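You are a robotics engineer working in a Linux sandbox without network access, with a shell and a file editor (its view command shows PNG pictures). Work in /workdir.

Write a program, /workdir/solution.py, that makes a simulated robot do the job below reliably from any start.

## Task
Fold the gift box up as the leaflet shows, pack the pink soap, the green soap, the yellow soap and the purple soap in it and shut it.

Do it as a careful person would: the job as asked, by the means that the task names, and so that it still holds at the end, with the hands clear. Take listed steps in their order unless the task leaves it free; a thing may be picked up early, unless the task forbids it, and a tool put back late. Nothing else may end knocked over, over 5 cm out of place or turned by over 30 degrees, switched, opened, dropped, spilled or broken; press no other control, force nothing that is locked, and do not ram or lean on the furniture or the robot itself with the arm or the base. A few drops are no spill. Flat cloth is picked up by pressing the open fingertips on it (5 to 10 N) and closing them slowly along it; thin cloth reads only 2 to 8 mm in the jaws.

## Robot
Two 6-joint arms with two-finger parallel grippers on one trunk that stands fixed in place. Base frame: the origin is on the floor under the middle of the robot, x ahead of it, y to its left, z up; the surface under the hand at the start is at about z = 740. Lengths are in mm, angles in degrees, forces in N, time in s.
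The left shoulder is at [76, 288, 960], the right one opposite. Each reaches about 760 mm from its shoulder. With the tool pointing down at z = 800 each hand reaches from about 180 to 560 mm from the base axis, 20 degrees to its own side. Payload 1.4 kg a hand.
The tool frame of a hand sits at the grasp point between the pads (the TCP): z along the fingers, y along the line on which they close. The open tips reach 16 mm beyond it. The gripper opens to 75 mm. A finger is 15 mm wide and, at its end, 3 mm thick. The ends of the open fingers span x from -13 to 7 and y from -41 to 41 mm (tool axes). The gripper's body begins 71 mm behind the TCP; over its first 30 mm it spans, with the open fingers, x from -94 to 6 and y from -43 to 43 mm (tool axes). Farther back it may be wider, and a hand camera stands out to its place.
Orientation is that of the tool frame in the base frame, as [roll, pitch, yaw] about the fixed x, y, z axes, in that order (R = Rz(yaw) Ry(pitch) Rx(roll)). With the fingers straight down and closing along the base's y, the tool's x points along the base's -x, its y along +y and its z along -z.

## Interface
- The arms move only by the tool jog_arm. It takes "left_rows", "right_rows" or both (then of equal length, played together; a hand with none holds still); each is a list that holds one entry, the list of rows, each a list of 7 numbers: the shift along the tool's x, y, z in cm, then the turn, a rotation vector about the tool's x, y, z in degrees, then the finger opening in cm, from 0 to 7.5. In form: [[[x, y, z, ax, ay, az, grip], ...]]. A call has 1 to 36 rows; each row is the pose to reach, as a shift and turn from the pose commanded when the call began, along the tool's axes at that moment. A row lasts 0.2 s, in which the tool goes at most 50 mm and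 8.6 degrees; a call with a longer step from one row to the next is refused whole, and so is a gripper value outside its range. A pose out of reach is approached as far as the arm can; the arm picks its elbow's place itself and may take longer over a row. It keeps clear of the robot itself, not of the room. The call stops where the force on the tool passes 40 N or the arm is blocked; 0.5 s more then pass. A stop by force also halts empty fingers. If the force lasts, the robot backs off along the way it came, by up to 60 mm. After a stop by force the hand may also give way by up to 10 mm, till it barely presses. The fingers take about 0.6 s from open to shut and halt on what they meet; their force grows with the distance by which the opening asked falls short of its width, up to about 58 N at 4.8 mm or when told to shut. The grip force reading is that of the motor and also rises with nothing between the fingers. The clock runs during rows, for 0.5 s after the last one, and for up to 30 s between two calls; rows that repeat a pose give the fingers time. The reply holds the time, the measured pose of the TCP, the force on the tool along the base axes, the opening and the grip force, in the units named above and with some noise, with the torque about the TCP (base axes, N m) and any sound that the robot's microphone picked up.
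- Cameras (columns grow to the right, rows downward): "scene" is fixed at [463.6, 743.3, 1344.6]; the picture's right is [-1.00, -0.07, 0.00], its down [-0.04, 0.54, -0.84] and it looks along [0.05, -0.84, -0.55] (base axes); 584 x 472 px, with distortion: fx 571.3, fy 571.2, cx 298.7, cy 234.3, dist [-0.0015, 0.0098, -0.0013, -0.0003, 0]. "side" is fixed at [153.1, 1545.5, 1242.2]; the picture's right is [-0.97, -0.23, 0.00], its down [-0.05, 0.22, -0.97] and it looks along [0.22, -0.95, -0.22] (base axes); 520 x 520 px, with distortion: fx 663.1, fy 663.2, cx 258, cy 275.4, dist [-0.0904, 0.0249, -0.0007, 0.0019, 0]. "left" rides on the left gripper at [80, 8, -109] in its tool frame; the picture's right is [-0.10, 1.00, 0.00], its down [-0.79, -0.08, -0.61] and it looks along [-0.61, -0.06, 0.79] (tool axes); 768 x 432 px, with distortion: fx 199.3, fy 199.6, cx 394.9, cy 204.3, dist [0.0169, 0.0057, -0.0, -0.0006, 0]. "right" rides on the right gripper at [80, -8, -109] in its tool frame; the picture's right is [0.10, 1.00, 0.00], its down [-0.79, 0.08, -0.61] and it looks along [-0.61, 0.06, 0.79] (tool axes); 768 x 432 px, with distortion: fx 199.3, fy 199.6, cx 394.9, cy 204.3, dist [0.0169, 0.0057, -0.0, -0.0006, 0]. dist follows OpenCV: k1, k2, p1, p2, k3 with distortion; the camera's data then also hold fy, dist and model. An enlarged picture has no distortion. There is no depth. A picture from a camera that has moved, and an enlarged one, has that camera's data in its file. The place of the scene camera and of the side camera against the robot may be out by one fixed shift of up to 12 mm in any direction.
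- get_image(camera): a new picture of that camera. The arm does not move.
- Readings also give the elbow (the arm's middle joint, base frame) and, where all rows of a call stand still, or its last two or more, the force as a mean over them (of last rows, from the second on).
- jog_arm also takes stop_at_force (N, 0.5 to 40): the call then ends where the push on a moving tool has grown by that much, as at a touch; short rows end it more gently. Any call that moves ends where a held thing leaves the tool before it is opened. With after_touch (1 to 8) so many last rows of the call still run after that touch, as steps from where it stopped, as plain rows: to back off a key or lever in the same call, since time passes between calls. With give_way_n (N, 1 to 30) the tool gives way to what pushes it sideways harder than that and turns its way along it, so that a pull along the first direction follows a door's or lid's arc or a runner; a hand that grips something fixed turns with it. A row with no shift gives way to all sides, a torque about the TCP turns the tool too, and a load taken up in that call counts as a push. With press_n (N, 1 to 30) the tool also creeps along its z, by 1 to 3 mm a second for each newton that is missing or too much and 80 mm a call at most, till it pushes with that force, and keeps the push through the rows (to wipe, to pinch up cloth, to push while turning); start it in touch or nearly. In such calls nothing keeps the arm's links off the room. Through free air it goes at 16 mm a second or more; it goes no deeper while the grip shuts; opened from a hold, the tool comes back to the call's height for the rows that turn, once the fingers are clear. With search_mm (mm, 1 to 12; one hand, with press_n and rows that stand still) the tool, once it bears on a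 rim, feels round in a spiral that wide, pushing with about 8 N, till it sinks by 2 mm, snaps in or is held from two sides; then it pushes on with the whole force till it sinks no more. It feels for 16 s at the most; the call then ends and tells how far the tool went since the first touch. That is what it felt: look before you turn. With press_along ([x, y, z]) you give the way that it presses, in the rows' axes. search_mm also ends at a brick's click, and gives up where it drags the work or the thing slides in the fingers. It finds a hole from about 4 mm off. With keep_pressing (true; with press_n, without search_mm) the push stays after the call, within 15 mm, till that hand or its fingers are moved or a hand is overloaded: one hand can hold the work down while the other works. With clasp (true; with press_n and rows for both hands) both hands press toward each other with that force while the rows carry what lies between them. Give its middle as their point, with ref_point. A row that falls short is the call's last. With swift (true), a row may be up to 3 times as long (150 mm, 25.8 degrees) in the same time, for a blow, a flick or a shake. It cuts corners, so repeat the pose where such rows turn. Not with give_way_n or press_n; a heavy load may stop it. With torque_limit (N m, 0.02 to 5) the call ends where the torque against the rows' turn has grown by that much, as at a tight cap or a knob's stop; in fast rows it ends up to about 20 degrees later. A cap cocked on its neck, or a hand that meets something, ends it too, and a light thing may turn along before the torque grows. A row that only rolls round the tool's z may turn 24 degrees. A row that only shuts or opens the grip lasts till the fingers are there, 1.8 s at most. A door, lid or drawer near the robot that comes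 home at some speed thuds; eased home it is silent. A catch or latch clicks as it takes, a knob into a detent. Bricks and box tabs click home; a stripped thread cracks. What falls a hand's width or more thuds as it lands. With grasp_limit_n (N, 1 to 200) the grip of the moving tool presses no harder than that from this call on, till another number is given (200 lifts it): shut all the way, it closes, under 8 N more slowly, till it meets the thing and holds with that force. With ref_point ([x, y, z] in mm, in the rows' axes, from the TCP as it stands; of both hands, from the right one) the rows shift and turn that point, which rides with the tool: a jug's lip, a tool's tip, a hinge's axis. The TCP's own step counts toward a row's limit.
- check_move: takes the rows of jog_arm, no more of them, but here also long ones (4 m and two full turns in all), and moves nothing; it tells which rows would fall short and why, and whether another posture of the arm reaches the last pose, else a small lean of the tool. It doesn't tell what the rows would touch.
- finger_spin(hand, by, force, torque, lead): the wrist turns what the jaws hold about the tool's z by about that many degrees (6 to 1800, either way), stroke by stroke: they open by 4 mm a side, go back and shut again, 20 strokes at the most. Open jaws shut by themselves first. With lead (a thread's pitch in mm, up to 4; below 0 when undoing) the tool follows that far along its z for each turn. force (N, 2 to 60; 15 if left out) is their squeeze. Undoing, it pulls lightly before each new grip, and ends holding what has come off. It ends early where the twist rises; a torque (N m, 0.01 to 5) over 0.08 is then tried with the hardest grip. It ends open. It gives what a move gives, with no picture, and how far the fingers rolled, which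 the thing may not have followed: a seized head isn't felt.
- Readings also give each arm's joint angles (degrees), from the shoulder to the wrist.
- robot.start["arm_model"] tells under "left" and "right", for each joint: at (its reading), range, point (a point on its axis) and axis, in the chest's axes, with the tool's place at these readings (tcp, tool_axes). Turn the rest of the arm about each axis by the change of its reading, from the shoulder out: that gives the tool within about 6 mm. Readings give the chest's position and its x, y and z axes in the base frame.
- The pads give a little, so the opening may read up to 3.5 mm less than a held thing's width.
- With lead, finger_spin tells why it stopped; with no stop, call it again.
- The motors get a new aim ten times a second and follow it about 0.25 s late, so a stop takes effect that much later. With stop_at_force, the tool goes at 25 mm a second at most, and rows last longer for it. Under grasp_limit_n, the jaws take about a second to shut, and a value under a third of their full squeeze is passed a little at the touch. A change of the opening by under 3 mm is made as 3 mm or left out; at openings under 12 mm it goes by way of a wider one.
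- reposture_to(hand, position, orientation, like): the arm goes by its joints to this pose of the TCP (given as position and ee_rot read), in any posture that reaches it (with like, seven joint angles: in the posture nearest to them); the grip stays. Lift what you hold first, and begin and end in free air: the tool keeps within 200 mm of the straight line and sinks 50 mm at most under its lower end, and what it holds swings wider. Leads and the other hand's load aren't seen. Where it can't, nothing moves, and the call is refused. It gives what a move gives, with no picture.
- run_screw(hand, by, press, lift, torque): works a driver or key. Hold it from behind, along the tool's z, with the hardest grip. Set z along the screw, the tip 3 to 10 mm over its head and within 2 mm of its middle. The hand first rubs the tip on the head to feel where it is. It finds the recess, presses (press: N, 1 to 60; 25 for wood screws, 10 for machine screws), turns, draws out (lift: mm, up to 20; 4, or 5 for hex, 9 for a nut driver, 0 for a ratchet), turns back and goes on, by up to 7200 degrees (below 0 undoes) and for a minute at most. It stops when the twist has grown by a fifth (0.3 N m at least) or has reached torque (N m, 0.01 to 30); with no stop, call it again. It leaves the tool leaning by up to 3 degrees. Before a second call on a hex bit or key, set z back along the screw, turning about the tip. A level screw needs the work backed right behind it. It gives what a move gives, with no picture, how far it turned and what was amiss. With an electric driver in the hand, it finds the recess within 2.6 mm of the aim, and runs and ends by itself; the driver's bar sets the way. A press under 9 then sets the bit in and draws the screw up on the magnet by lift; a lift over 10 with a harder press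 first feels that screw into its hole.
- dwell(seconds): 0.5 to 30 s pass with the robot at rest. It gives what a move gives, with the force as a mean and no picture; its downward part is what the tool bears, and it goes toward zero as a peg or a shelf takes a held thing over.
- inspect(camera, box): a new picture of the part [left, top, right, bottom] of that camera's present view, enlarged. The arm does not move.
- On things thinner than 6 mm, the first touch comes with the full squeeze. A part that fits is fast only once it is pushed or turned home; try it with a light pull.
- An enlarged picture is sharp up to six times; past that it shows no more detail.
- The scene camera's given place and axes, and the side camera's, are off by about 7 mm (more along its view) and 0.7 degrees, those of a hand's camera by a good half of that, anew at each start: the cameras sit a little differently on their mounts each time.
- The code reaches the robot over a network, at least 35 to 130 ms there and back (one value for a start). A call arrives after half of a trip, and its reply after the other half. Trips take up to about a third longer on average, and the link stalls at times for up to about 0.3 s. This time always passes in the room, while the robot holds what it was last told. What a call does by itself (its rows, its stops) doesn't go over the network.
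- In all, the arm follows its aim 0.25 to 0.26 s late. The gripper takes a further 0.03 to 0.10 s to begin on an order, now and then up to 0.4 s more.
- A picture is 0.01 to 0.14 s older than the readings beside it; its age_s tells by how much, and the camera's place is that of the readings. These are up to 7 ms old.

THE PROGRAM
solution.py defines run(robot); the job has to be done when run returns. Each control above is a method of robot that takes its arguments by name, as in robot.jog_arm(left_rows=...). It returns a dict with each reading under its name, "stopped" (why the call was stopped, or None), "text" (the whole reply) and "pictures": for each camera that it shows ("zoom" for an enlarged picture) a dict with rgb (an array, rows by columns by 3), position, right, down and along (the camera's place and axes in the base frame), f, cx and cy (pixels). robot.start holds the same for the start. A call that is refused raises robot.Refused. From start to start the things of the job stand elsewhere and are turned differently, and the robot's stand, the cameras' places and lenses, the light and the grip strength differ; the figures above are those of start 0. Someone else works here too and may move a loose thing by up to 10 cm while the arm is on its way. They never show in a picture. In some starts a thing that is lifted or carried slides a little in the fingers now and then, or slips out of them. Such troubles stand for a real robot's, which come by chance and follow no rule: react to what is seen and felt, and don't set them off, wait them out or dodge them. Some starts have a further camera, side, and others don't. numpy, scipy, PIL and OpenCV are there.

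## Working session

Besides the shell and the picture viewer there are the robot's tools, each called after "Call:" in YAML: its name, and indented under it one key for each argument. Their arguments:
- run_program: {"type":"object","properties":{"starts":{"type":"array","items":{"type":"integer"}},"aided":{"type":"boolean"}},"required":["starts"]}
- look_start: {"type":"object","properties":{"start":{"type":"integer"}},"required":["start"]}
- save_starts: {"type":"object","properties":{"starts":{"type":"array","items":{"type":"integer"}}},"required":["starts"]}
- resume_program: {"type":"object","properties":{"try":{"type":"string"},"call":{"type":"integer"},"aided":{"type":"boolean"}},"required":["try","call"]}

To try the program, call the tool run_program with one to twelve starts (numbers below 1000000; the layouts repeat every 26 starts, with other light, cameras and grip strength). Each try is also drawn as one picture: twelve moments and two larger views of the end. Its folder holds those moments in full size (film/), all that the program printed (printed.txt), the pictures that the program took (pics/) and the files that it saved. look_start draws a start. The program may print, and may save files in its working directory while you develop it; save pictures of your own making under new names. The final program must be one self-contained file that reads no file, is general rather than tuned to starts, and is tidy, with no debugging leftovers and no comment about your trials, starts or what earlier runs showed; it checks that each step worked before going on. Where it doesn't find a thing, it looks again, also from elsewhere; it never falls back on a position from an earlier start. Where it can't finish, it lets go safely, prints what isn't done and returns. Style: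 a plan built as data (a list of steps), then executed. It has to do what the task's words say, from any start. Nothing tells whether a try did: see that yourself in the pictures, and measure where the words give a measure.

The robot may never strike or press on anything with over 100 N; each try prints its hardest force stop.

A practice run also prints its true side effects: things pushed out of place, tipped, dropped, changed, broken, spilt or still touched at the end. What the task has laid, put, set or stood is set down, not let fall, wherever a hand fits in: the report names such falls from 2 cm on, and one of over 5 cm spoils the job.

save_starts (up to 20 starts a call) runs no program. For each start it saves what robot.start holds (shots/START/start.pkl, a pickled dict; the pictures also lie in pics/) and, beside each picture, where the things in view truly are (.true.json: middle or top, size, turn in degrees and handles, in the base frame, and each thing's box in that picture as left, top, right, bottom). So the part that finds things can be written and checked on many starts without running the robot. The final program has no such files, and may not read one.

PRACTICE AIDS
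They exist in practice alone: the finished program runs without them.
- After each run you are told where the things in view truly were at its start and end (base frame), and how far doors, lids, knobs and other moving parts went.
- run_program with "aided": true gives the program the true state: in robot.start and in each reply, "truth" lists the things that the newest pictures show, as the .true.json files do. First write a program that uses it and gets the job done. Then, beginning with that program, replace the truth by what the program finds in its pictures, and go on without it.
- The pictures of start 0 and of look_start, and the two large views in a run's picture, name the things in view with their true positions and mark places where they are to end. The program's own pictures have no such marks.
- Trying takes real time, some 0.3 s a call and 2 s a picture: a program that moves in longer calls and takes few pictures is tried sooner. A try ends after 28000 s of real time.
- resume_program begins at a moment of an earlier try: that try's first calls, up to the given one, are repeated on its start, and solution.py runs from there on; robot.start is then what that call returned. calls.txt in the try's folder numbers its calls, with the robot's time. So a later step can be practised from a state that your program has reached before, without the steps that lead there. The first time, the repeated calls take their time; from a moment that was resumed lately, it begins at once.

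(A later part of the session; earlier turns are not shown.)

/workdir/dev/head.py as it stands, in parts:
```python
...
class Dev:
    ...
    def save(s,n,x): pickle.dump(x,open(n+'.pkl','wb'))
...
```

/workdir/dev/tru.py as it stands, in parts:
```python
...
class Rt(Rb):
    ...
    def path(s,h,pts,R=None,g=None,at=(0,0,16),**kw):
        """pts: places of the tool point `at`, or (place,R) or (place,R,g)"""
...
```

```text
truly, at the start (base frame, mm): gift box middle [532.0, 185.0, 741.0], turned -67.0 degrees; soap middle [509.0, -57.0, 754.0], turned -42.0 degrees; gift box inside top [534.0, 186.0, 743.0], turned -67.0 degrees; soap middle [464.0, -108.0, 754.0], turned -2.0 degrees; soap middle [418.0, -158.0, 754.0], turned 38.0 degrees; soap middle [373.0, -209.0, 754.0], turned 78.0 degrees; gift box inner wall middle [403.0, 130.0, 741.0], turned to -0.0 degrees (shut 90.0, open 0.0); gift box wall top middle [428.0, 141.0, 741.0], turned to -0.0 degrees (shut 90.0, open 0.0); gift box front wall middle [453.0, 151.0, 741.0], turned to -0.0 degrees (shut 90.0, open 0.0); gift box left front ear middle [409.0, 253.0, 741.0], turned to -0.0 degrees (shut 90.0, open 0.0); gift box right front ear middle [495.0, 49.0, 741.0], turned to -0.0 degrees (shut 90.0, open 0.0); gift box left side middle [489.0, 287.0, 741.0], turned to -0.0 degrees (shut 90.0, open 0.0); gift box right side middle [575.0, 83.0, 741.0], turned to -0.0 degrees (shut 90.0, open 0.0); soap tray middle [441.0, -133.0, 745.0], turned 138.0 degrees; gift box back wall middle [611.0, 218.0, 741.0], turned to -0.0 degrees (shut 90.0, open 0.0); gift box left back ear middle [568.0, 320.0, 741.0], turned to 0.0 degrees (shut 90.0, open 0.0)
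truly, at the end (base frame, mm): gift box middle [422.0, 109.0, 741.0], turned -6.0 degrees; soap middle [381.0, 98.0, 753.0], turned 53.0 degrees; gift box inside top [422.0, 110.0, 743.0], turned -6.0 degrees; soap middle [409.0, 133.0, 753.0], turned 67.0 degrees; soap middle [437.0, 87.0, 753.0], turned 125.0 degrees; soap middle [466.0, 126.0, 753.0], turned -148.0 degrees; washcloth middle [526.0, 617.0, 761.0], its own corners [[572.0, 561.0, 743.0], [484.0, 621.0, 743.0], [455.0, 731.0, 749.0], [651.0, 621.0, 745.0]], 40% lying open; wing nut middle [611.0, -450.0, 758.0], turned 180.0 degrees; wing nut middle [611.0, -400.0, 758.0], turned 180.0 degrees; wing nut middle [611.0, -350.0, 758.0], turned 180.0 degrees; wing nut middle [611.0, -300.0, 758.0], turned 180.0 degrees; soap tray middle [441.0, -133.0, 745.0], turned 138.0 degrees; gift box left back ear middle [369.0, 173.0, 766.0], turned to 89.4 degrees (shut 90.0, open 0.0); gift box back wall middle [429.0, 171.0, 766.0], turned to 87.5 degrees (shut 90.0, open 0.0)
truly, parts that move: gift box inner wall turns from 90 (shut) to 0 (open) degrees: -0 at the start, -0 to 112.8 on the way, 90.4 at the end; gift box wall top turns from 90 (shut) to 0 (open) degrees: -0 at the start, -0.3 to 92.9 on the way, 88.7 at the end; gift box front wall turns from 90 (shut) to 0 (open) degrees: -0 at the start, -0.2 to 90.7 on the way, 89.4 at the end; gift box left front ear turns from 90 (shut) to 0 (open) degrees: -0 at the start, -6.4 to 146.3 on the way, 89.6 at the end; gift box right front ear turns from 90 (shut) to 0 (open) degrees: -0 at the start, -10.6 to 143.5 on the way, 89.6 at the end; gift box left side turns from 90 (shut) to 0 (open) degrees: -0 at the start, -0 to 137.6 on the way, 89.5 at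 the end; gift box right side turns from 90 (shut) to 0 (open) degrees: -0 at the start, -0 to 139.6 on the way, 89.2 at the end; gift box back wall turns from 90 (shut) to 0 (open) degrees: -0 at the start, -0.4 to 90.6 on the way, 87.5 at the end
The box is folded, packed and shut.

start 199: the program ran to its end; ended at 1431 s after 1086 calls; force stops 0; side effects: none; picture: runs/080_start199/film.png
truly, at the start (base frame, mm): gift box middle [481.0, 248.0, 741.0], turned 95.0 degrees; soap middle [329.0, -58.0, 754.0], turned 92.0 degrees; gift box inside top [480.0, 248.0, 743.0], turned 95.0 degrees; soap middle [397.0, -55.0, 754.0], turned 132.0 degrees; soap middle [465.0, -53.0, 754.0], turned 172.0 degrees; soap middle [533.0, -50.0, 754.0], turned -148.0 degrees; gift box lid middle [316.0, 235.0, 741.0], turned to -0.0 degrees (shut 90.0, open 0.0); gift box left lid wing middle [321.0, 135.0, 741.0], turned to 0.0 degrees (shut 90.0, open 0.0); gift box back wall middle [396.0, 241.0, 741.0], turned to -0.0 degrees (shut 90.0, open 0.0); gift box left back ear middle [405.0, 131.0, 741.0], turned to 0.0 degrees (shut 90.0, open 0.0); gift box lid flap middle [240.0, 229.0, 741.0], turned to -0.0 degrees (shut 90.0, open 0.0); soap tray middle [431.0, -54.0, 745.0], turned -88.0 degrees; gift box left side middle [490.0, 138.0, 741.0], turned to -0.0 degrees (shut 90.0, open 0.0); gift box right lid wing middle [305.0, 334.0, 741.0], turned to 0.0 degrees (shut 90.0, open 0.0); gift box right back ear middle [388.0, 351.0, 741.0], turned to 0.0 degrees (shut 90.0, open 0.0); gift box right side middle [472.0, 358.0, 741.0], turned to -0.0 degrees (shut 90.0, open 0.0)
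truly, at the end (base frame, mm): gift box middle [392.0, 114.0, 741.0], turned 2.0 degrees; soap middle [352.0, 95.0, 753.0], turned -126.0 degrees; gift box inside top [392.0, 115.0, 743.0], turned 2.0 degrees; soap middle [375.0, 132.0, 753.0], turned -101.0 degrees; soap middle [410.0, 93.0, 753.0], turned -30.0 degrees; soap middle [434.0, 141.0, 753.0], turned -56.0 degrees; wing nut middle [561.0, -400.0, 758.0], turned 180.0 degrees; washcloth middle [476.0, 667.0, 761.0], its own corners [[522.0, 611.0, 743.0], [434.0, 671.0, 743.0], [405.0, 781.0, 749.0], [601.0, 671.0, 745.0]], 40% lying open; wing nut middle [561.0, -350.0, 758.0], turned 180.0 degrees; wing nut middle [561.0, -300.0, 758.0], turned 180.0 degrees; wing nut middle [561.0, -250.0, 758.0], turned 180.0 degrees; long wall middle [709.0, -400.0, 773.0], turned 180.0 degrees; gift box left back ear middle [331.0, 170.0, 766.0], turned to 89.4 degrees (shut 90.0, open 0.0); parts holder middle [679.0, -325.0, 750.0], turned -90.0 degrees; gift box back wall middle [391.0, 176.0, 766.0], turned to 87.5 degrees (shut 90.0, open 0.0); long wall middle [709.0, -350.0, 773.0], turned 180.0 degrees
truly, parts that move: gift box lid turns from 90 (shut) to 0 (open) degrees: -0 at the start, -0 to 94.9 on the way, 94.9 at the end; gift box left lid wing turns from 90 (shut) to 0 (open) degrees: 0 at the start, 0 to 164.4 on the way, 92.4 at the end; gift box back wall turns from 90 (shut) to 0 (open) degrees: -0 at the start, -0.7 to 90.5 on the way, 87.5 at the end; gift box left back ear turns from 90 (shut) to 0 (open) degrees: 0 at the start, -9 to 162.2 on the way, 89.4 at the end; gift box lid flap turns from 90 (shut) to 0 (open) degrees: -0 at the start, -0 to 112.2 on the way, 84.8 at the end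; gift box left side turns from 90 (shut) to 0 (open) degrees: -0 at the start, -0 to 138.9 on the way, 89.7 at the end; gift box right lid wing turns from 90 (shut) to 0 (open) degrees: 0 at the start, 0 to 161.7 on the way, 91.4 at the end; gift box right back ear turns from 90 (shut) to 0 (open) degrees: 0 at the start, -4.8 to 157.3 on the way, 89.4 at the end
A try to pack the yellow soap was broken off: there is no soap between the fingers.
The box is folded, packed and shut.

start 200: the program ran to its end; ended at 1161 s after 752 calls; force stops 0; side effects: none; picture: runs/080_start200/film.png
truly, at the start (base frame, mm): gift box middle [452.0, 225.0, 741.0], turned 32.0 degrees; soap middle [338.0, -49.0, 754.0], turned 70.0 degrees; gift box inside top [452.0, 227.0, 743.0], turned 32.0 degrees; soap middle [402.0, -72.0, 754.0], turned 110.0 degrees; soap middle [466.0, -96.0, 754.0], turned 150.0 degrees; soap middle [530.0, -119.0, 754.0], turned -170.0 degrees; gift box left side middle [359.0, 166.0, 741.0], turned to -0.0 degrees (shut 90.0, open 0.0); wing nut middle [561.0, -450.0, 758.0], turned 180.0 degrees; gift box left back ear middle [314.0, 239.0, 741.0], turned to 0.0 degrees (shut 90.0, open 0.0); gift box left front ear middle [406.0, 93.0, 741.0], turned to -0.0 degrees (shut 90.0, open 0.0); wing nut middle [561.0, -400.0, 758.0], turned 180.0 degrees; wing nut middle [561.0, -350.0, 758.0], turned 180.0 degrees; gift box left lid wing middle [278.0, 315.0, 741.0], turned to 0.0 degrees (shut 90.0, open 0.0); gift box back wall middle [407.0, 298.0, 741.0], turned to -0.0 degrees (shut 90.0, open 0.0); gift box front wall middle [498.0, 153.0, 741.0], turned to -0.0 degrees (shut 90.0, open 0.0); wing nut middle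 [561.0, -300.0, 758.0], turned 180.0 degrees
truly, at the end (base frame, mm): gift box middle [388.0, 104.0, 741.0], turned 3.0 degrees; soap middle [349.0, 80.0, 753.0], turned -148.0 degrees; gift box inside top [388.0, 106.0, 743.0], turned 3.0 degrees; soap middle [369.0, 122.0, 753.0], turned -112.0 degrees; soap middle [407.0, 86.0, 753.0], turned -47.0 degrees; soap middle [427.0, 127.0, 753.0], turned -37.0 degrees; washcloth middle [476.0, 617.0, 761.0], its own corners [[522.0, 561.0, 743.0], [434.0, 621.0, 743.0], [405.0, 731.0, 749.0], [601.0, 621.0, 745.0]], 40% lying open; wing nut middle [561.0, -450.0, 758.0], turned 180.0 degrees; wing nut middle [561.0, -400.0, 758.0], turned 180.0 degrees; wing nut middle [561.0, -350.0, 758.0], turned 180.0 degrees; wing nut middle [561.0, -300.0, 758.0], turned 180.0 degrees; parts holder middle [679.0, -375.0, 750.0], turned -90.0 degrees; long wall middle [709.0, -450.0, 773.0], turned 180.0 degrees; long wall middle [709.0, -400.0, 773.0], turned 180.0 degrees; short wall middle [709.0, -350.0, 773.0], turned 180.0 degrees; short wall middle [709.0, -300.0, 773.0], turned 180.0 degrees
truly, parts that move: gift box left side turns from 90 (shut) to 0 (open) degrees: -0 at the start, -0 to 138.7 on the way, 90.6 at the end; gift box left back ear turns from 90 (shut) to 0 (open) degrees: 0 at the start, -8.8 to 158 on the way, 89.5 at the end; gift box left front ear turns from 90 (shut) to 0 (open) degrees: -0 at the start, -8.8 to 138.3 on the way, 89.6 at the end; gift box left lid wing turns from 90 (shut) to 0 (open) degrees: 0 at the start, 0 to 163 on the way, 92.3 at the end; gift box back wall turns from 90 (shut) to 0 (open) degrees: -0 at the start, -0.4 to 90.5 on the way, 87.5 at the end; gift box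 front wall turns from 90 (shut) to 0 (open) degrees: -0 at the start, -0.8 to 90.7 on the way, 89.4 at the end; gift box lid flap turns from 90 (shut) to 0 (open) degrees: 0 at the start, 0 to 116.3 on the way, 85.1 at the end; gift box lid turns from 90 (shut) to 0 (open) degrees: -0 at the start, -0.4 to 94.6 on the way, 94.6 at the end
The box is folded, packed and shut.

start 201: the program ran to its end; ended at 1259 s after 924 calls; force stops 0; side effects: none; picture: runs/080_start201/film.png
truly, at the start (base frame, mm): gift box middle [477.0, 80.0, 741.0], turned -42.0 degrees; soap middle [379.0, -188.0, 754.0], turned 89.0 degrees; gift box inside top [478.0, 81.0, 743.0], turned -42.0 degrees; soap middle [447.0, -189.0, 754.0], turned 129.0 degrees; soap middle [515.0, -190.0, 754.0], turned 169.0 degrees; soap middle [583.0, -191.0, 754.0], turned -151.0 degrees; gift box left front ear middle [336.0, 89.0, 741.0], turned to -0.0 degrees (shut 90.0, open 0.0); gift box inner wall middle [383.0, -24.0, 741.0], turned to -0.0 degrees (shut 90.0, open 0.0); gift box wall top middle [401.0, -4.0, 741.0], turned to -0.0 degrees (shut 90.0, open 0.0); gift box front wall middle [419.0, 16.0, 741.0], turned to -0.0 degrees (shut 90.0, open 0.0); gift box left side middle [394.0, 154.0, 741.0], turned to -0.0 degrees (shut 90.0, open 0.0); gift box left back ear middle [451.0, 217.0, 741.0], turned to 0.0 degrees (shut 90.0, open 0.0); wing nut middle [561.0, -550.0, 758.0], turned 180.0 degrees; gift box right front ear middle [501.0, -59.0, 741.0], turned to -0.0 degrees (shut 90.0, open 0.0); wing nut middle [561.0, -500.0, 758.0], turned 180.0 degrees; gift box back wall middle [534.0, 144.0, 741.0], turned to -0.0 degrees (shut 90.0,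 open 0.0)
truly, at the end (base frame, mm): gift box middle [441.0, 32.0, 741.0], turned 17.0 degrees; soap middle [406.0, 5.0, 753.0], turned -104.0 degrees; gift box inside top [440.0, 34.0, 743.0], turned 17.0 degrees; soap middle [421.0, 49.0, 753.0], turned -79.0 degrees; soap middle [461.0, 21.0, 753.0], turned -25.0 degrees; soap middle [476.0, 67.0, 753.0], turned -20.0 degrees; washcloth middle [476.0, 517.0, 761.0], its own corners [[522.0, 461.0, 743.0], [434.0, 521.0, 743.0], [405.0, 631.0, 749.0], [601.0, 521.0, 745.0]], 40% lying open; wing nut middle [561.0, -550.0, 758.0], turned 180.0 degrees; wing nut middle [561.0, -500.0, 758.0], turned 180.0 degrees; wing nut middle [561.0, -450.0, 758.0], turned 180.0 degrees; wing nut middle [561.0, -400.0, 758.0], turned 180.0 degrees
truly, parts that move: gift box left front ear turns from 90 (shut) to 0 (open) degrees: -0 at the start, -3 to 143.2 on the way, 89.6 at the end; gift box inner wall turns from 90 (shut) to 0 (open) degrees: -0 at the start, -0 to 113.1 on the way, 86.7 at the end; gift box wall top turns from 90 (shut) to 0 (open) degrees: -0 at the start, -0.3 to 93.8 on the way, 92.4 at the end; gift box front wall turns from 90 (shut) to 0 (open) degrees: -0 at the start, -0.9 to 90.7 on the way, 89.4 at the end; gift box left side turns from 90 (shut) to 0 (open) degrees: -0 at the start, -0 to 135.9 on the way, 89.6 at the end; gift box left back ear turns from 90 (shut) to 0 (open) degrees: 0 at the start, -2.9 to 162.4 on the way, 89.4 at the end; gift box right front ear turns from 90 (shut) to 0 (open) degrees: -0 at the start, -7.2 to 142.2 on the way, 89.6 at the end; gift box back wall turns from 90 (shut) to 0 (open) degrees: -0 at the start, -0.3 to 90.6 on the way, 87.5 at the end
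The box is folded, packed and shut.

start 202: the program ran to its end; ended at 1244 s after 953 calls; force stops 1, the hardest at 40 N; side effects: none; picture: runs/080_start202/film.png
truly, at the start (base frame, mm): gift box middle [494.0, 29.0, 741.0], turned -27.0 degrees; soap middle [478.0, -255.0, 754.0], turned 76.0 degrees; gift box inside top [495.0, 30.0, 743.0], turned -27.0 degrees; soap middle [544.0, -272.0, 754.0], turned 116.0 degrees; soap middle [610.0, -288.0, 754.0], turned 156.0 degrees; soap middle [676.0, -305.0, 754.0], turned -164.0 degrees; gift box left front ear middle [356.0, 2.0, 741.0], turned to -0.0 degrees (shut 90.0, open 0.0); gift box left side middle [396.0, 79.0, 741.0], turned to -0.0 degrees (shut 90.0, open 0.0); gift box left back ear middle [435.0, 155.0, 741.0], turned to 0.0 degrees (shut 90.0, open 0.0); gift box front wall middle [455.0, -48.0, 741.0], turned to -0.0 degrees (shut 90.0, open 0.0); gift box wall top middle [443.0, -72.0, 741.0], turned to -0.0 degrees (shut 90.0, open 0.0); gift box inner wall middle [430.0, -96.0, 741.0], turned to -0.0 degrees (shut 90.0, open 0.0); gift box back wall middle [534.0, 105.0, 741.0], turned to -0.0 degrees (shut 90.0, open 0.0); gift box left lid wing middle [484.0, 224.0, 741.0], turned to 0.0 degrees (shut 90.0, open 0.0); wing nut middle [561.0, -600.0, 758.0], turned 180.0 degrees; wing nut middle [561.0, -550.0, 758.0], turned 180.0 degrees
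truly, at the end (base frame, mm): gift box middle [451.0, 10.0, 741.0], turned 24.0 degrees; soap middle [420.0, -21.0, 753.0], turned -101.0 degrees; gift box inside top [450.0, 11.0, 743.0], turned 24.0 degrees; soap middle [427.0, 23.0, 753.0], turned -76.0 degrees; soap middle [475.0, 0.0, 753.0], turned -60.0 degrees; soap middle [480.0, 45.0, 753.0], turned -51.0 degrees; washcloth middle [476.0, 467.0, 761.0], its own corners [[522.0, 411.0, 743.0], [434.0, 471.0, 743.0], [405.0, 581.0, 749.0], [601.0, 471.0, 745.0]], 40% lying open; wing nut middle [561.0, -550.0, 758.0], turned 180.0 degrees; wing nut middle [561.0, -500.0, 758.0], turned 180.0 degrees; wing nut middle [561.0, -600.0, 758.0], turned 180.0 degrees; wing nut middle [561.0, -450.0, 758.0], turned 180.0 degrees
truly, parts that move: gift box left front ear turns from 90 (shut) to 0 (open) degrees: -0 at the start, -7.3 to 142.1 on the way, 89.6 at the end; gift box left side turns from 90 (shut) to 0 (open) degrees: -0 at the start, -0 to 138 on the way, 89.9 at the end; gift box left back ear turns from 90 (shut) to 0 (open) degrees: 0 at the start, -7.3 to 155.3 on the way, 89.4 at the end; gift box front wall turns from 90 (shut) to 0 (open) degrees: -0 at the start, -0.4 to 90.7 on the way, 89.4 at the end; gift box wall top turns from 90 (shut) to 0 (open) degrees: -0 at the start, -0.3 to 94.6 on the way, 92.8 at the end; gift box inner wall turns from 90 (shut) to 0 (open) degrees: -0 at the start, -0 to 111.2 on the way, 86.4 at the end; gift box back wall turns from 90 (shut) to 0 (open) degrees: -0 at the start, -0.4 to 90.5 on the way, 87.5 at the end; gift box left lid wing turns from 90 (shut) to 0 (open) degrees: 0 at the start, 0 to 162 on the way, 90.9 at the end
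A try to fold the right side up was broken off: the arm stopped (stopped in row 2 (right hand): the force on the tool passed its limit at 40 N (the readings are from after the stop); the commanded pose is now the measured one).
The box is folded, packed and shut.

start 203: the program ran to its end; ended at 1284 s after 908 calls; force stops 0; side effects: none; picture: runs/080_start203/film.png
truly, at the start (base frame, mm): gift box middle [415.0, 97.0, 741.0], turned -96.0 degrees; soap middle [320.0, -82.0, 754.0], turned -8.0 degrees; gift box inside top [416.0, 97.0, 743.0], turned -96.0 degrees; soap middle [310.0, -149.0, 754.0], turned 32.0 degrees; soap middle [301.0, -217.0, 754.0], turned 72.0 degrees; soap middle [291.0, -284.0, 754.0], turned 112.0 degrees; gift box inner wall middle [275.0, 112.0, 741.0], turned to -0.0 degrees (shut 90.0, open 0.0); gift box wall top middle [302.0, 109.0, 741.0], turned to -0.0 degrees (shut 90.0, open 0.0); gift box right front ear middle [316.0, -4.0, 741.0], turned to -0.0 degrees (shut 90.0, open 0.0); gift box front wall middle [329.0, 106.0, 741.0], turned to -0.0 degrees (shut 90.0, open 0.0); gift box right side middle [403.0, -13.0, 741.0], turned to -0.0 degrees (shut 90.0, open 0.0); soap tray middle [305.0, -183.0, 745.0], turned 172.0 degrees; gift box left front ear middle [339.0, 216.0, 741.0], turned to -0.0 degrees (shut 90.0, open 0.0); gift box left side middle [426.0, 207.0, 741.0], turned to -0.0 degrees (shut 90.0, open 0.0); gift box right back ear middle [488.0, -22.0, 741.0], turned to 0.0 degrees (shut 90.0, open 0.0); gift box back wall middle [500.0, 88.0, 741.0], turned to -0.0 degrees (shut 90.0, open 0.0)
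truly, at the end (base frame, mm): gift box middle [475.0, 15.0, 741.0], turned 22.0 degrees; soap middle [443.0, -17.0, 753.0], turned 164.0 degrees; gift box inside top [474.0, 17.0, 743.0], turned 22.0 degrees; soap middle [450.0, 31.0, 753.0], turned -171.0 degrees; soap middle [495.0, 8.0, 753.0], turned 114.0 degrees; soap middle [504.0, 54.0, 753.0], turned -73.0 degrees; washcloth middle [426.0, 567.0, 761.0], its own corners [[472.0, 511.0, 743.0], [384.0, 571.0, 743.0], [355.0, 681.0, 749.0], [551.0, 571.0, 745.0]], 40% lying open; wing nut middle [511.0, -500.0, 758.0], turned 180.0 degrees; wing nut middle [511.0, -450.0, 758.0], turned 180.0 degrees; wing nut middle [511.0, -400.0, 758.0], turned 180.0 degrees; wing nut middle [511.0, -350.0, 758.0], turned 180.0 degrees; long wall middle [659.0, -500.0, 773.0], turned 180.0 degrees; parts holder middle [629.0, -425.0, 750.0], turned -90.0 degrees; soap tray middle [306.0, -183.0, 745.0], turned 172.0 degrees; long wall middle [659.0, -450.0, 773.0], turned 180.0 degrees; short wall middle [659.0, -400.0, 773.0], turned 180.0 degrees
truly, parts that move: gift box inner wall turns from 90 (shut) to 0 (open) degrees: -0 at the start, -0 to 112 on the way, 91.1 at the end; gift box wall top turns from 90 (shut) to 0 (open) degrees: -0 at the start, -0.3 to 94.8 on the way, 88 at the end; gift box right front ear turns from 90 (shut) to 0 (open) degrees: -0 at the start, -7.6 to 141 on the way, 89.6 at the end; gift box front wall turns from 90 (shut) to 0 (open) degrees: -0 at the start, -1.6 to 90.6 on the way, 89.4 at the end; gift box right side turns from 90 (shut) to 0 (open) degrees: -0 at the start, -0 to 138.2 on the way, 89.2 at the end; gift box left front ear turns from 90 (shut) to 0 (open) degrees: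 -0 at the start, -9.3 to 149.3 on the way, 89.6 at the end; gift box left side turns from 90 (shut) to 0 (open) degrees: -0 at the start, -0 to 139 on the way, 89.4 at the end; gift box right back ear turns from 90 (shut) to 0 (open) degrees: 0 at the start, -7.5 to 156.4 on the way, 89.5 at the end
The box is folded, packed and shut.
```

```bash
cd /workdir; cmp solution.py tmp/final_078.py && cmp solution.py runs/080_start203/solution.py && echo same; python3 - <<'E'
from PIL import Image, ImageDraw
import glob,os
ims=[]
for s in [183,1014,*range(194,204)]:
    fs=sorted(glob.glob(f'runs/080_start{s}/pics/*_zoom.png'),key=lambda f:int(os.path.basename(f).split('_')[0]))
    im=Image.open(fs[-3]).convert('RGB'); im.thumbnail((480,390))
    ImageDraw.Draw(im).text((4,4),str(s),fill=(255,255,0))
    ims.append(im)
o=Image.new('RGB',(480*4,390*3))
for i,im in enumerate(ims): o.paste(im,(i%4*480,i//4*390))
o.save('tmp/ends.png')
E
for s in 194 195 197 199 202; do echo == $s; grep -n -i -E "stop|left the|thud" runs/080_start$s/calls.txt | cut -c1-220 | head -5; done; cat tmp/sheet.py tmp/calls.py; grep -v '#D$' src/i_packing.py | sed -n 55,119p
```

```text
same
== 194
== 195
== 197
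== 199
== 202
# contact sheet of the pictures of a run: sheet.py dir t0 t1 [camera]
import sys,json,glob
import numpy as np
from PIL import Image,ImageDraw
d,t0,t1=sys.argv[1],float(sys.argv[2]),float(sys.argv[3]); cams=sys.argv[4] if len(sys.argv)>4 else 'slr'
calls=[l.split() for l in open(d+'/calls.txt')]
ins=[(int(c[0]),float(c[1])) for c in calls if c[3]=='inspect']
files=sorted(glob.glob(d+'/pics/*_zoom.png'),key=lambda f:int(f.split('/')[-1].split('_')[0]))
print(len(ins),len(files))
out=[]
for (n,t),f in zip(ins,files):
    if t0<=t<=t1:
        j=json.load(open(f[:-3]+'json'))
        p=j['position']
        cam='s' if p[2]>1250 else 'h'
        if cam=='s' and 's' in cams or cam=='h' and ('l' in cams or 'r' in cams):
            out.append((n,t,f))
W,H=(320,240) if len(out)<=30 else (256,192)
cols=5 if len(out)<=30 else 6
im=Image.new('RGB',(W*cols,H*((len(out)+cols-1)//cols)))
for k,(n,t,f) in enumerate(out):
    a=Image.open(f).convert('RGB');a.thumbnail((W,H));dr=ImageDraw.Draw(a);dr.text((2,2),f'{n} {t:.0f}s {f[-12:-9]}',fill=(255,255,0))
    im.paste(a,(W*(k%cols),H*(k//cols)))
im.save('/workdir/tmp/o.png');print(len(out))
import sys
L=[l.split() for l in open(f'/workdir/runs/{sys.argv[1]}_start{sys.argv[2]}/calls.txt')]
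s='';p=0
for l in L:
    t=float(l[1]);k=l[3][0]
    if float(sys.argv[3])<=t<=float(sys.argv[4]):
        if k=='i':
            if not s.endswith('i'): s+=' |%.0f(%s) '%(t,l[0])
            s+='i'
        else: s+=' %s%.0f'%(k,t-p)
    p=t
print(s)
        for closing, tilt in itertools.product(range(0, 360, 10), range(-42, 1, 3)):
            aim = Aim(top - UP * (SOAP_HEIGHT - 7), leaning(0, 0, closing, tilt),
                      TAKING if spot is None else RELEASING + 4)
            spare = min(arm.spare(aim), arm.spare(above(aim, 30)))
            if spare > 0:
                balls = arm.balls(aim)
                body = balls[norm(balls[:, :3] - aim.point) > 80]
                if spot is None:
                    room = apart(balls, things) + 6
                else:
                    room = self.room(work, placement(work.box.pose)[1].T @ aim.axes, spot[None])[0] + 4
                    room = min(room, apart(body, things))
                room = min(room, work.table.clearance(body[:, :3], body[:, 3]).min())
                value = min(spare, room, GOOD) - 0.2 * abs(tilt + 20) + 0.1 * (spare + min(room, 20))
                if room > 0 and value > best_value:
                    best, best_value = aim, value
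        return best

    def options(self, work):
        taking = self.taking(work)
        if not taking:
            return []
        held = np.degrees(np.arccos(-taking.axes[2, 2]))
        turns = [(leaning(0, 0, closing, -tilt), abs(tilt - held)) for closing in range(0, 360, 15)
                 for tilt in (28, 20, 12, 4) if abs(tilt - held) < 24]
        rooms = np.minimum([self.room(work, axes, SPOTS) for axes, _ in turns], 0)
        for place in self.others(work.packed):
            rooms = np.minimum(rooms, norm(SPOTS - place) - 2 * SOAP_RADIUS - 6)
        best = (np.sort(rooms, axis=0)[-6:].mean(0) - 0.1 * norm(SPOTS - self.slot)).argmax()
        ways = []
        for (axes, askew), room in zip(turns, rooms[:, best]):
            aim = Aim(vec(*SPOTS[best], CARD + 5), axes, HOLDING)
            if room > -5:
                ways.append(Way(0.15 * askew - 2 * room, [above(aim, 62), aim.but(gap=RELEASING)],
                                (aim,), self.arm(work)))
        return [(ways,)]

    def fetch(self, work, hand):
        arm = hand.arm
        for attempt in range(4):
            work.find_soap(self.colour)
            expected, aim = work.soaps[self.colour], self.taking(work)
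            if not aim or self.arm(work) is not arm:
                raise Setback(f'the {self.colour} soap is out of reach')
            work.travel(arm, arm.lifted(aim, 75))
            seen = self.colour in work.spot_soaps(expected, 55)
            shift = work.soaps[self.colour] - expected
            if norm(shift) < 12 and (seen or attempt):
                aim = aim.shifted(shift)
                work.move({arm: [above(aim, 24)]})
                work.settle(arm)
                work.move({arm: [aim]})
                return work.take_up(arm, aim.but(gap=HOLDING))
        raise Setback(f'the {self.colour} soap does not stay where it is')

    def act(self, work, hand):
        aim, = hand.placed(hand.way.detail)
        work.set_down(hand.arm, aim, leeway=15)
        work.soaps[self.colour] = vec(*aim.point[:2], SOAP_TOP)

    def check(self, work):
        work.look()
        work.find_soap(self.colour)
```

View /workdir/tmp/ends.png

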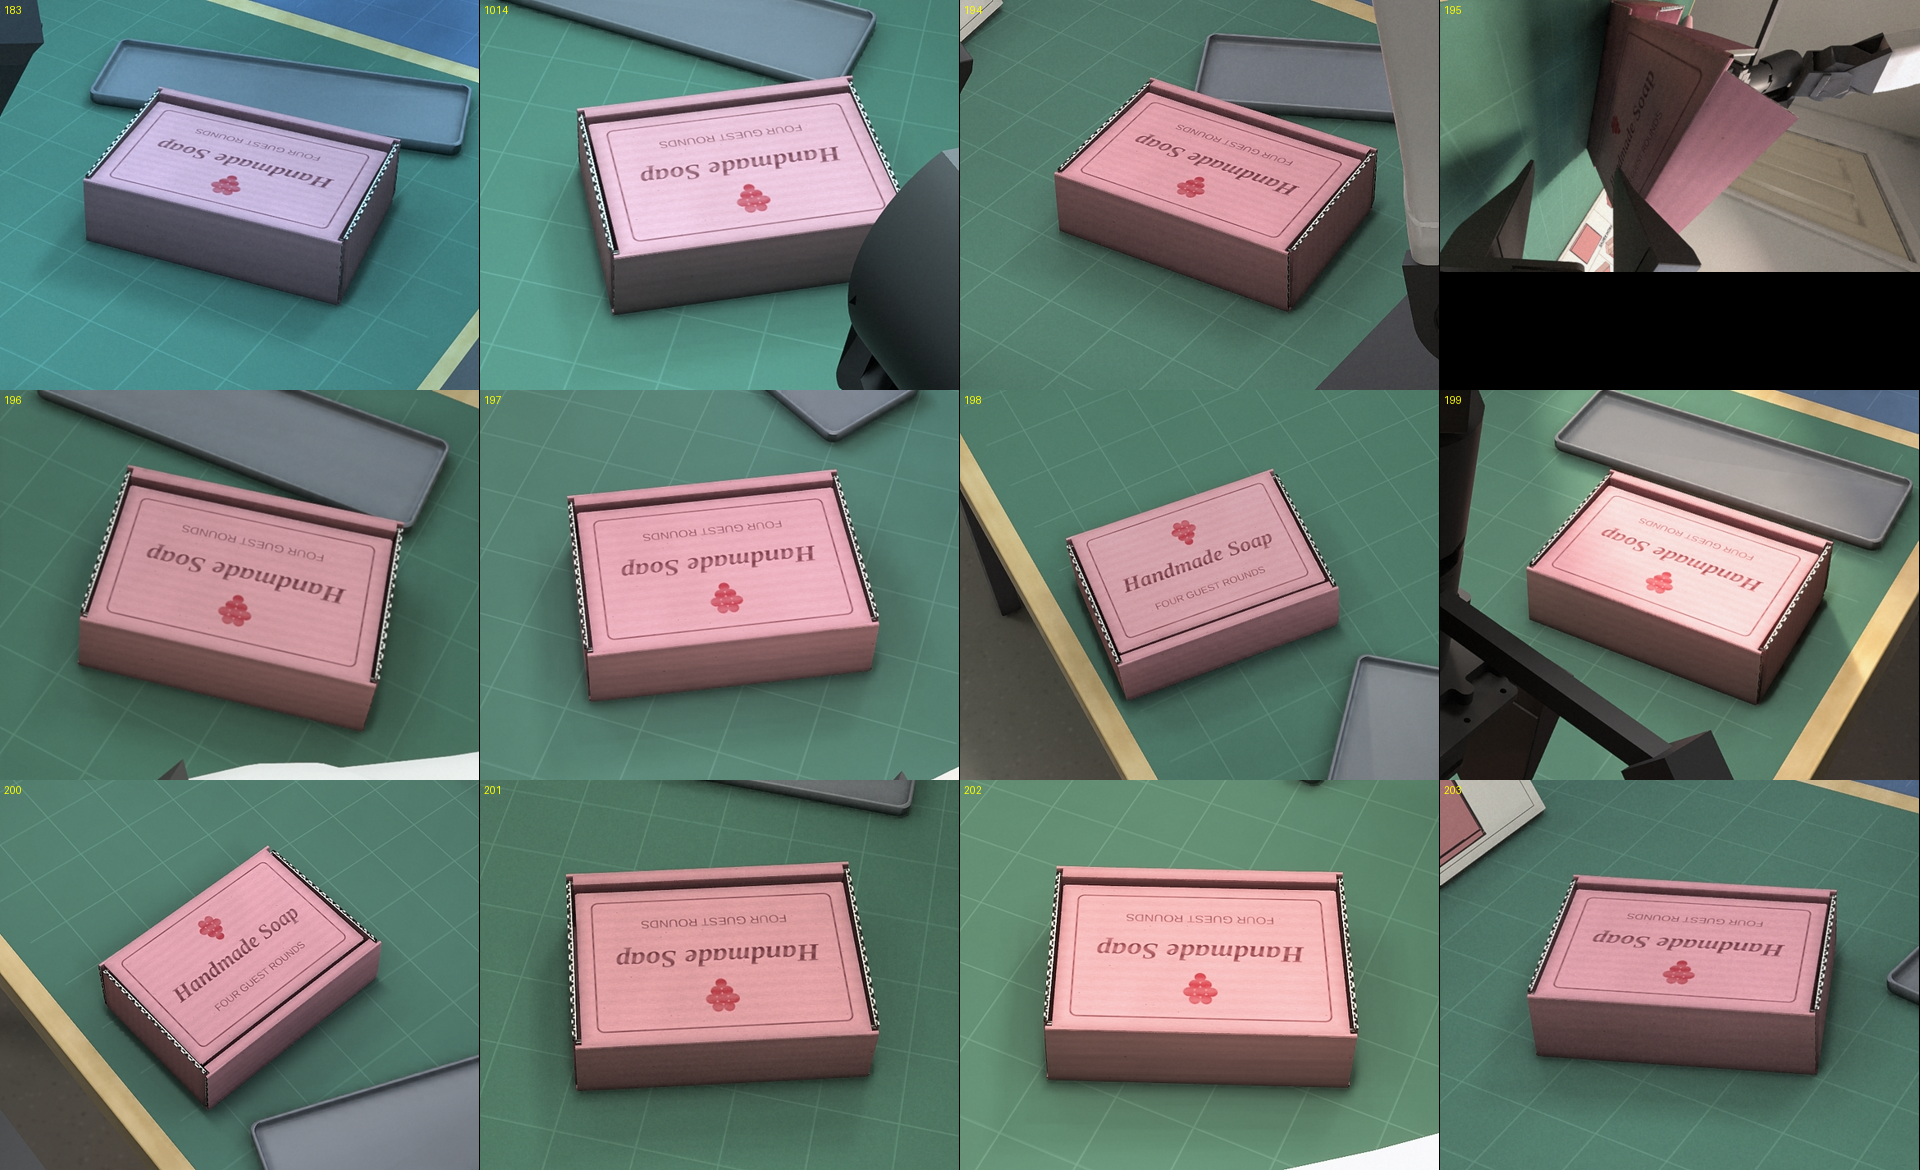

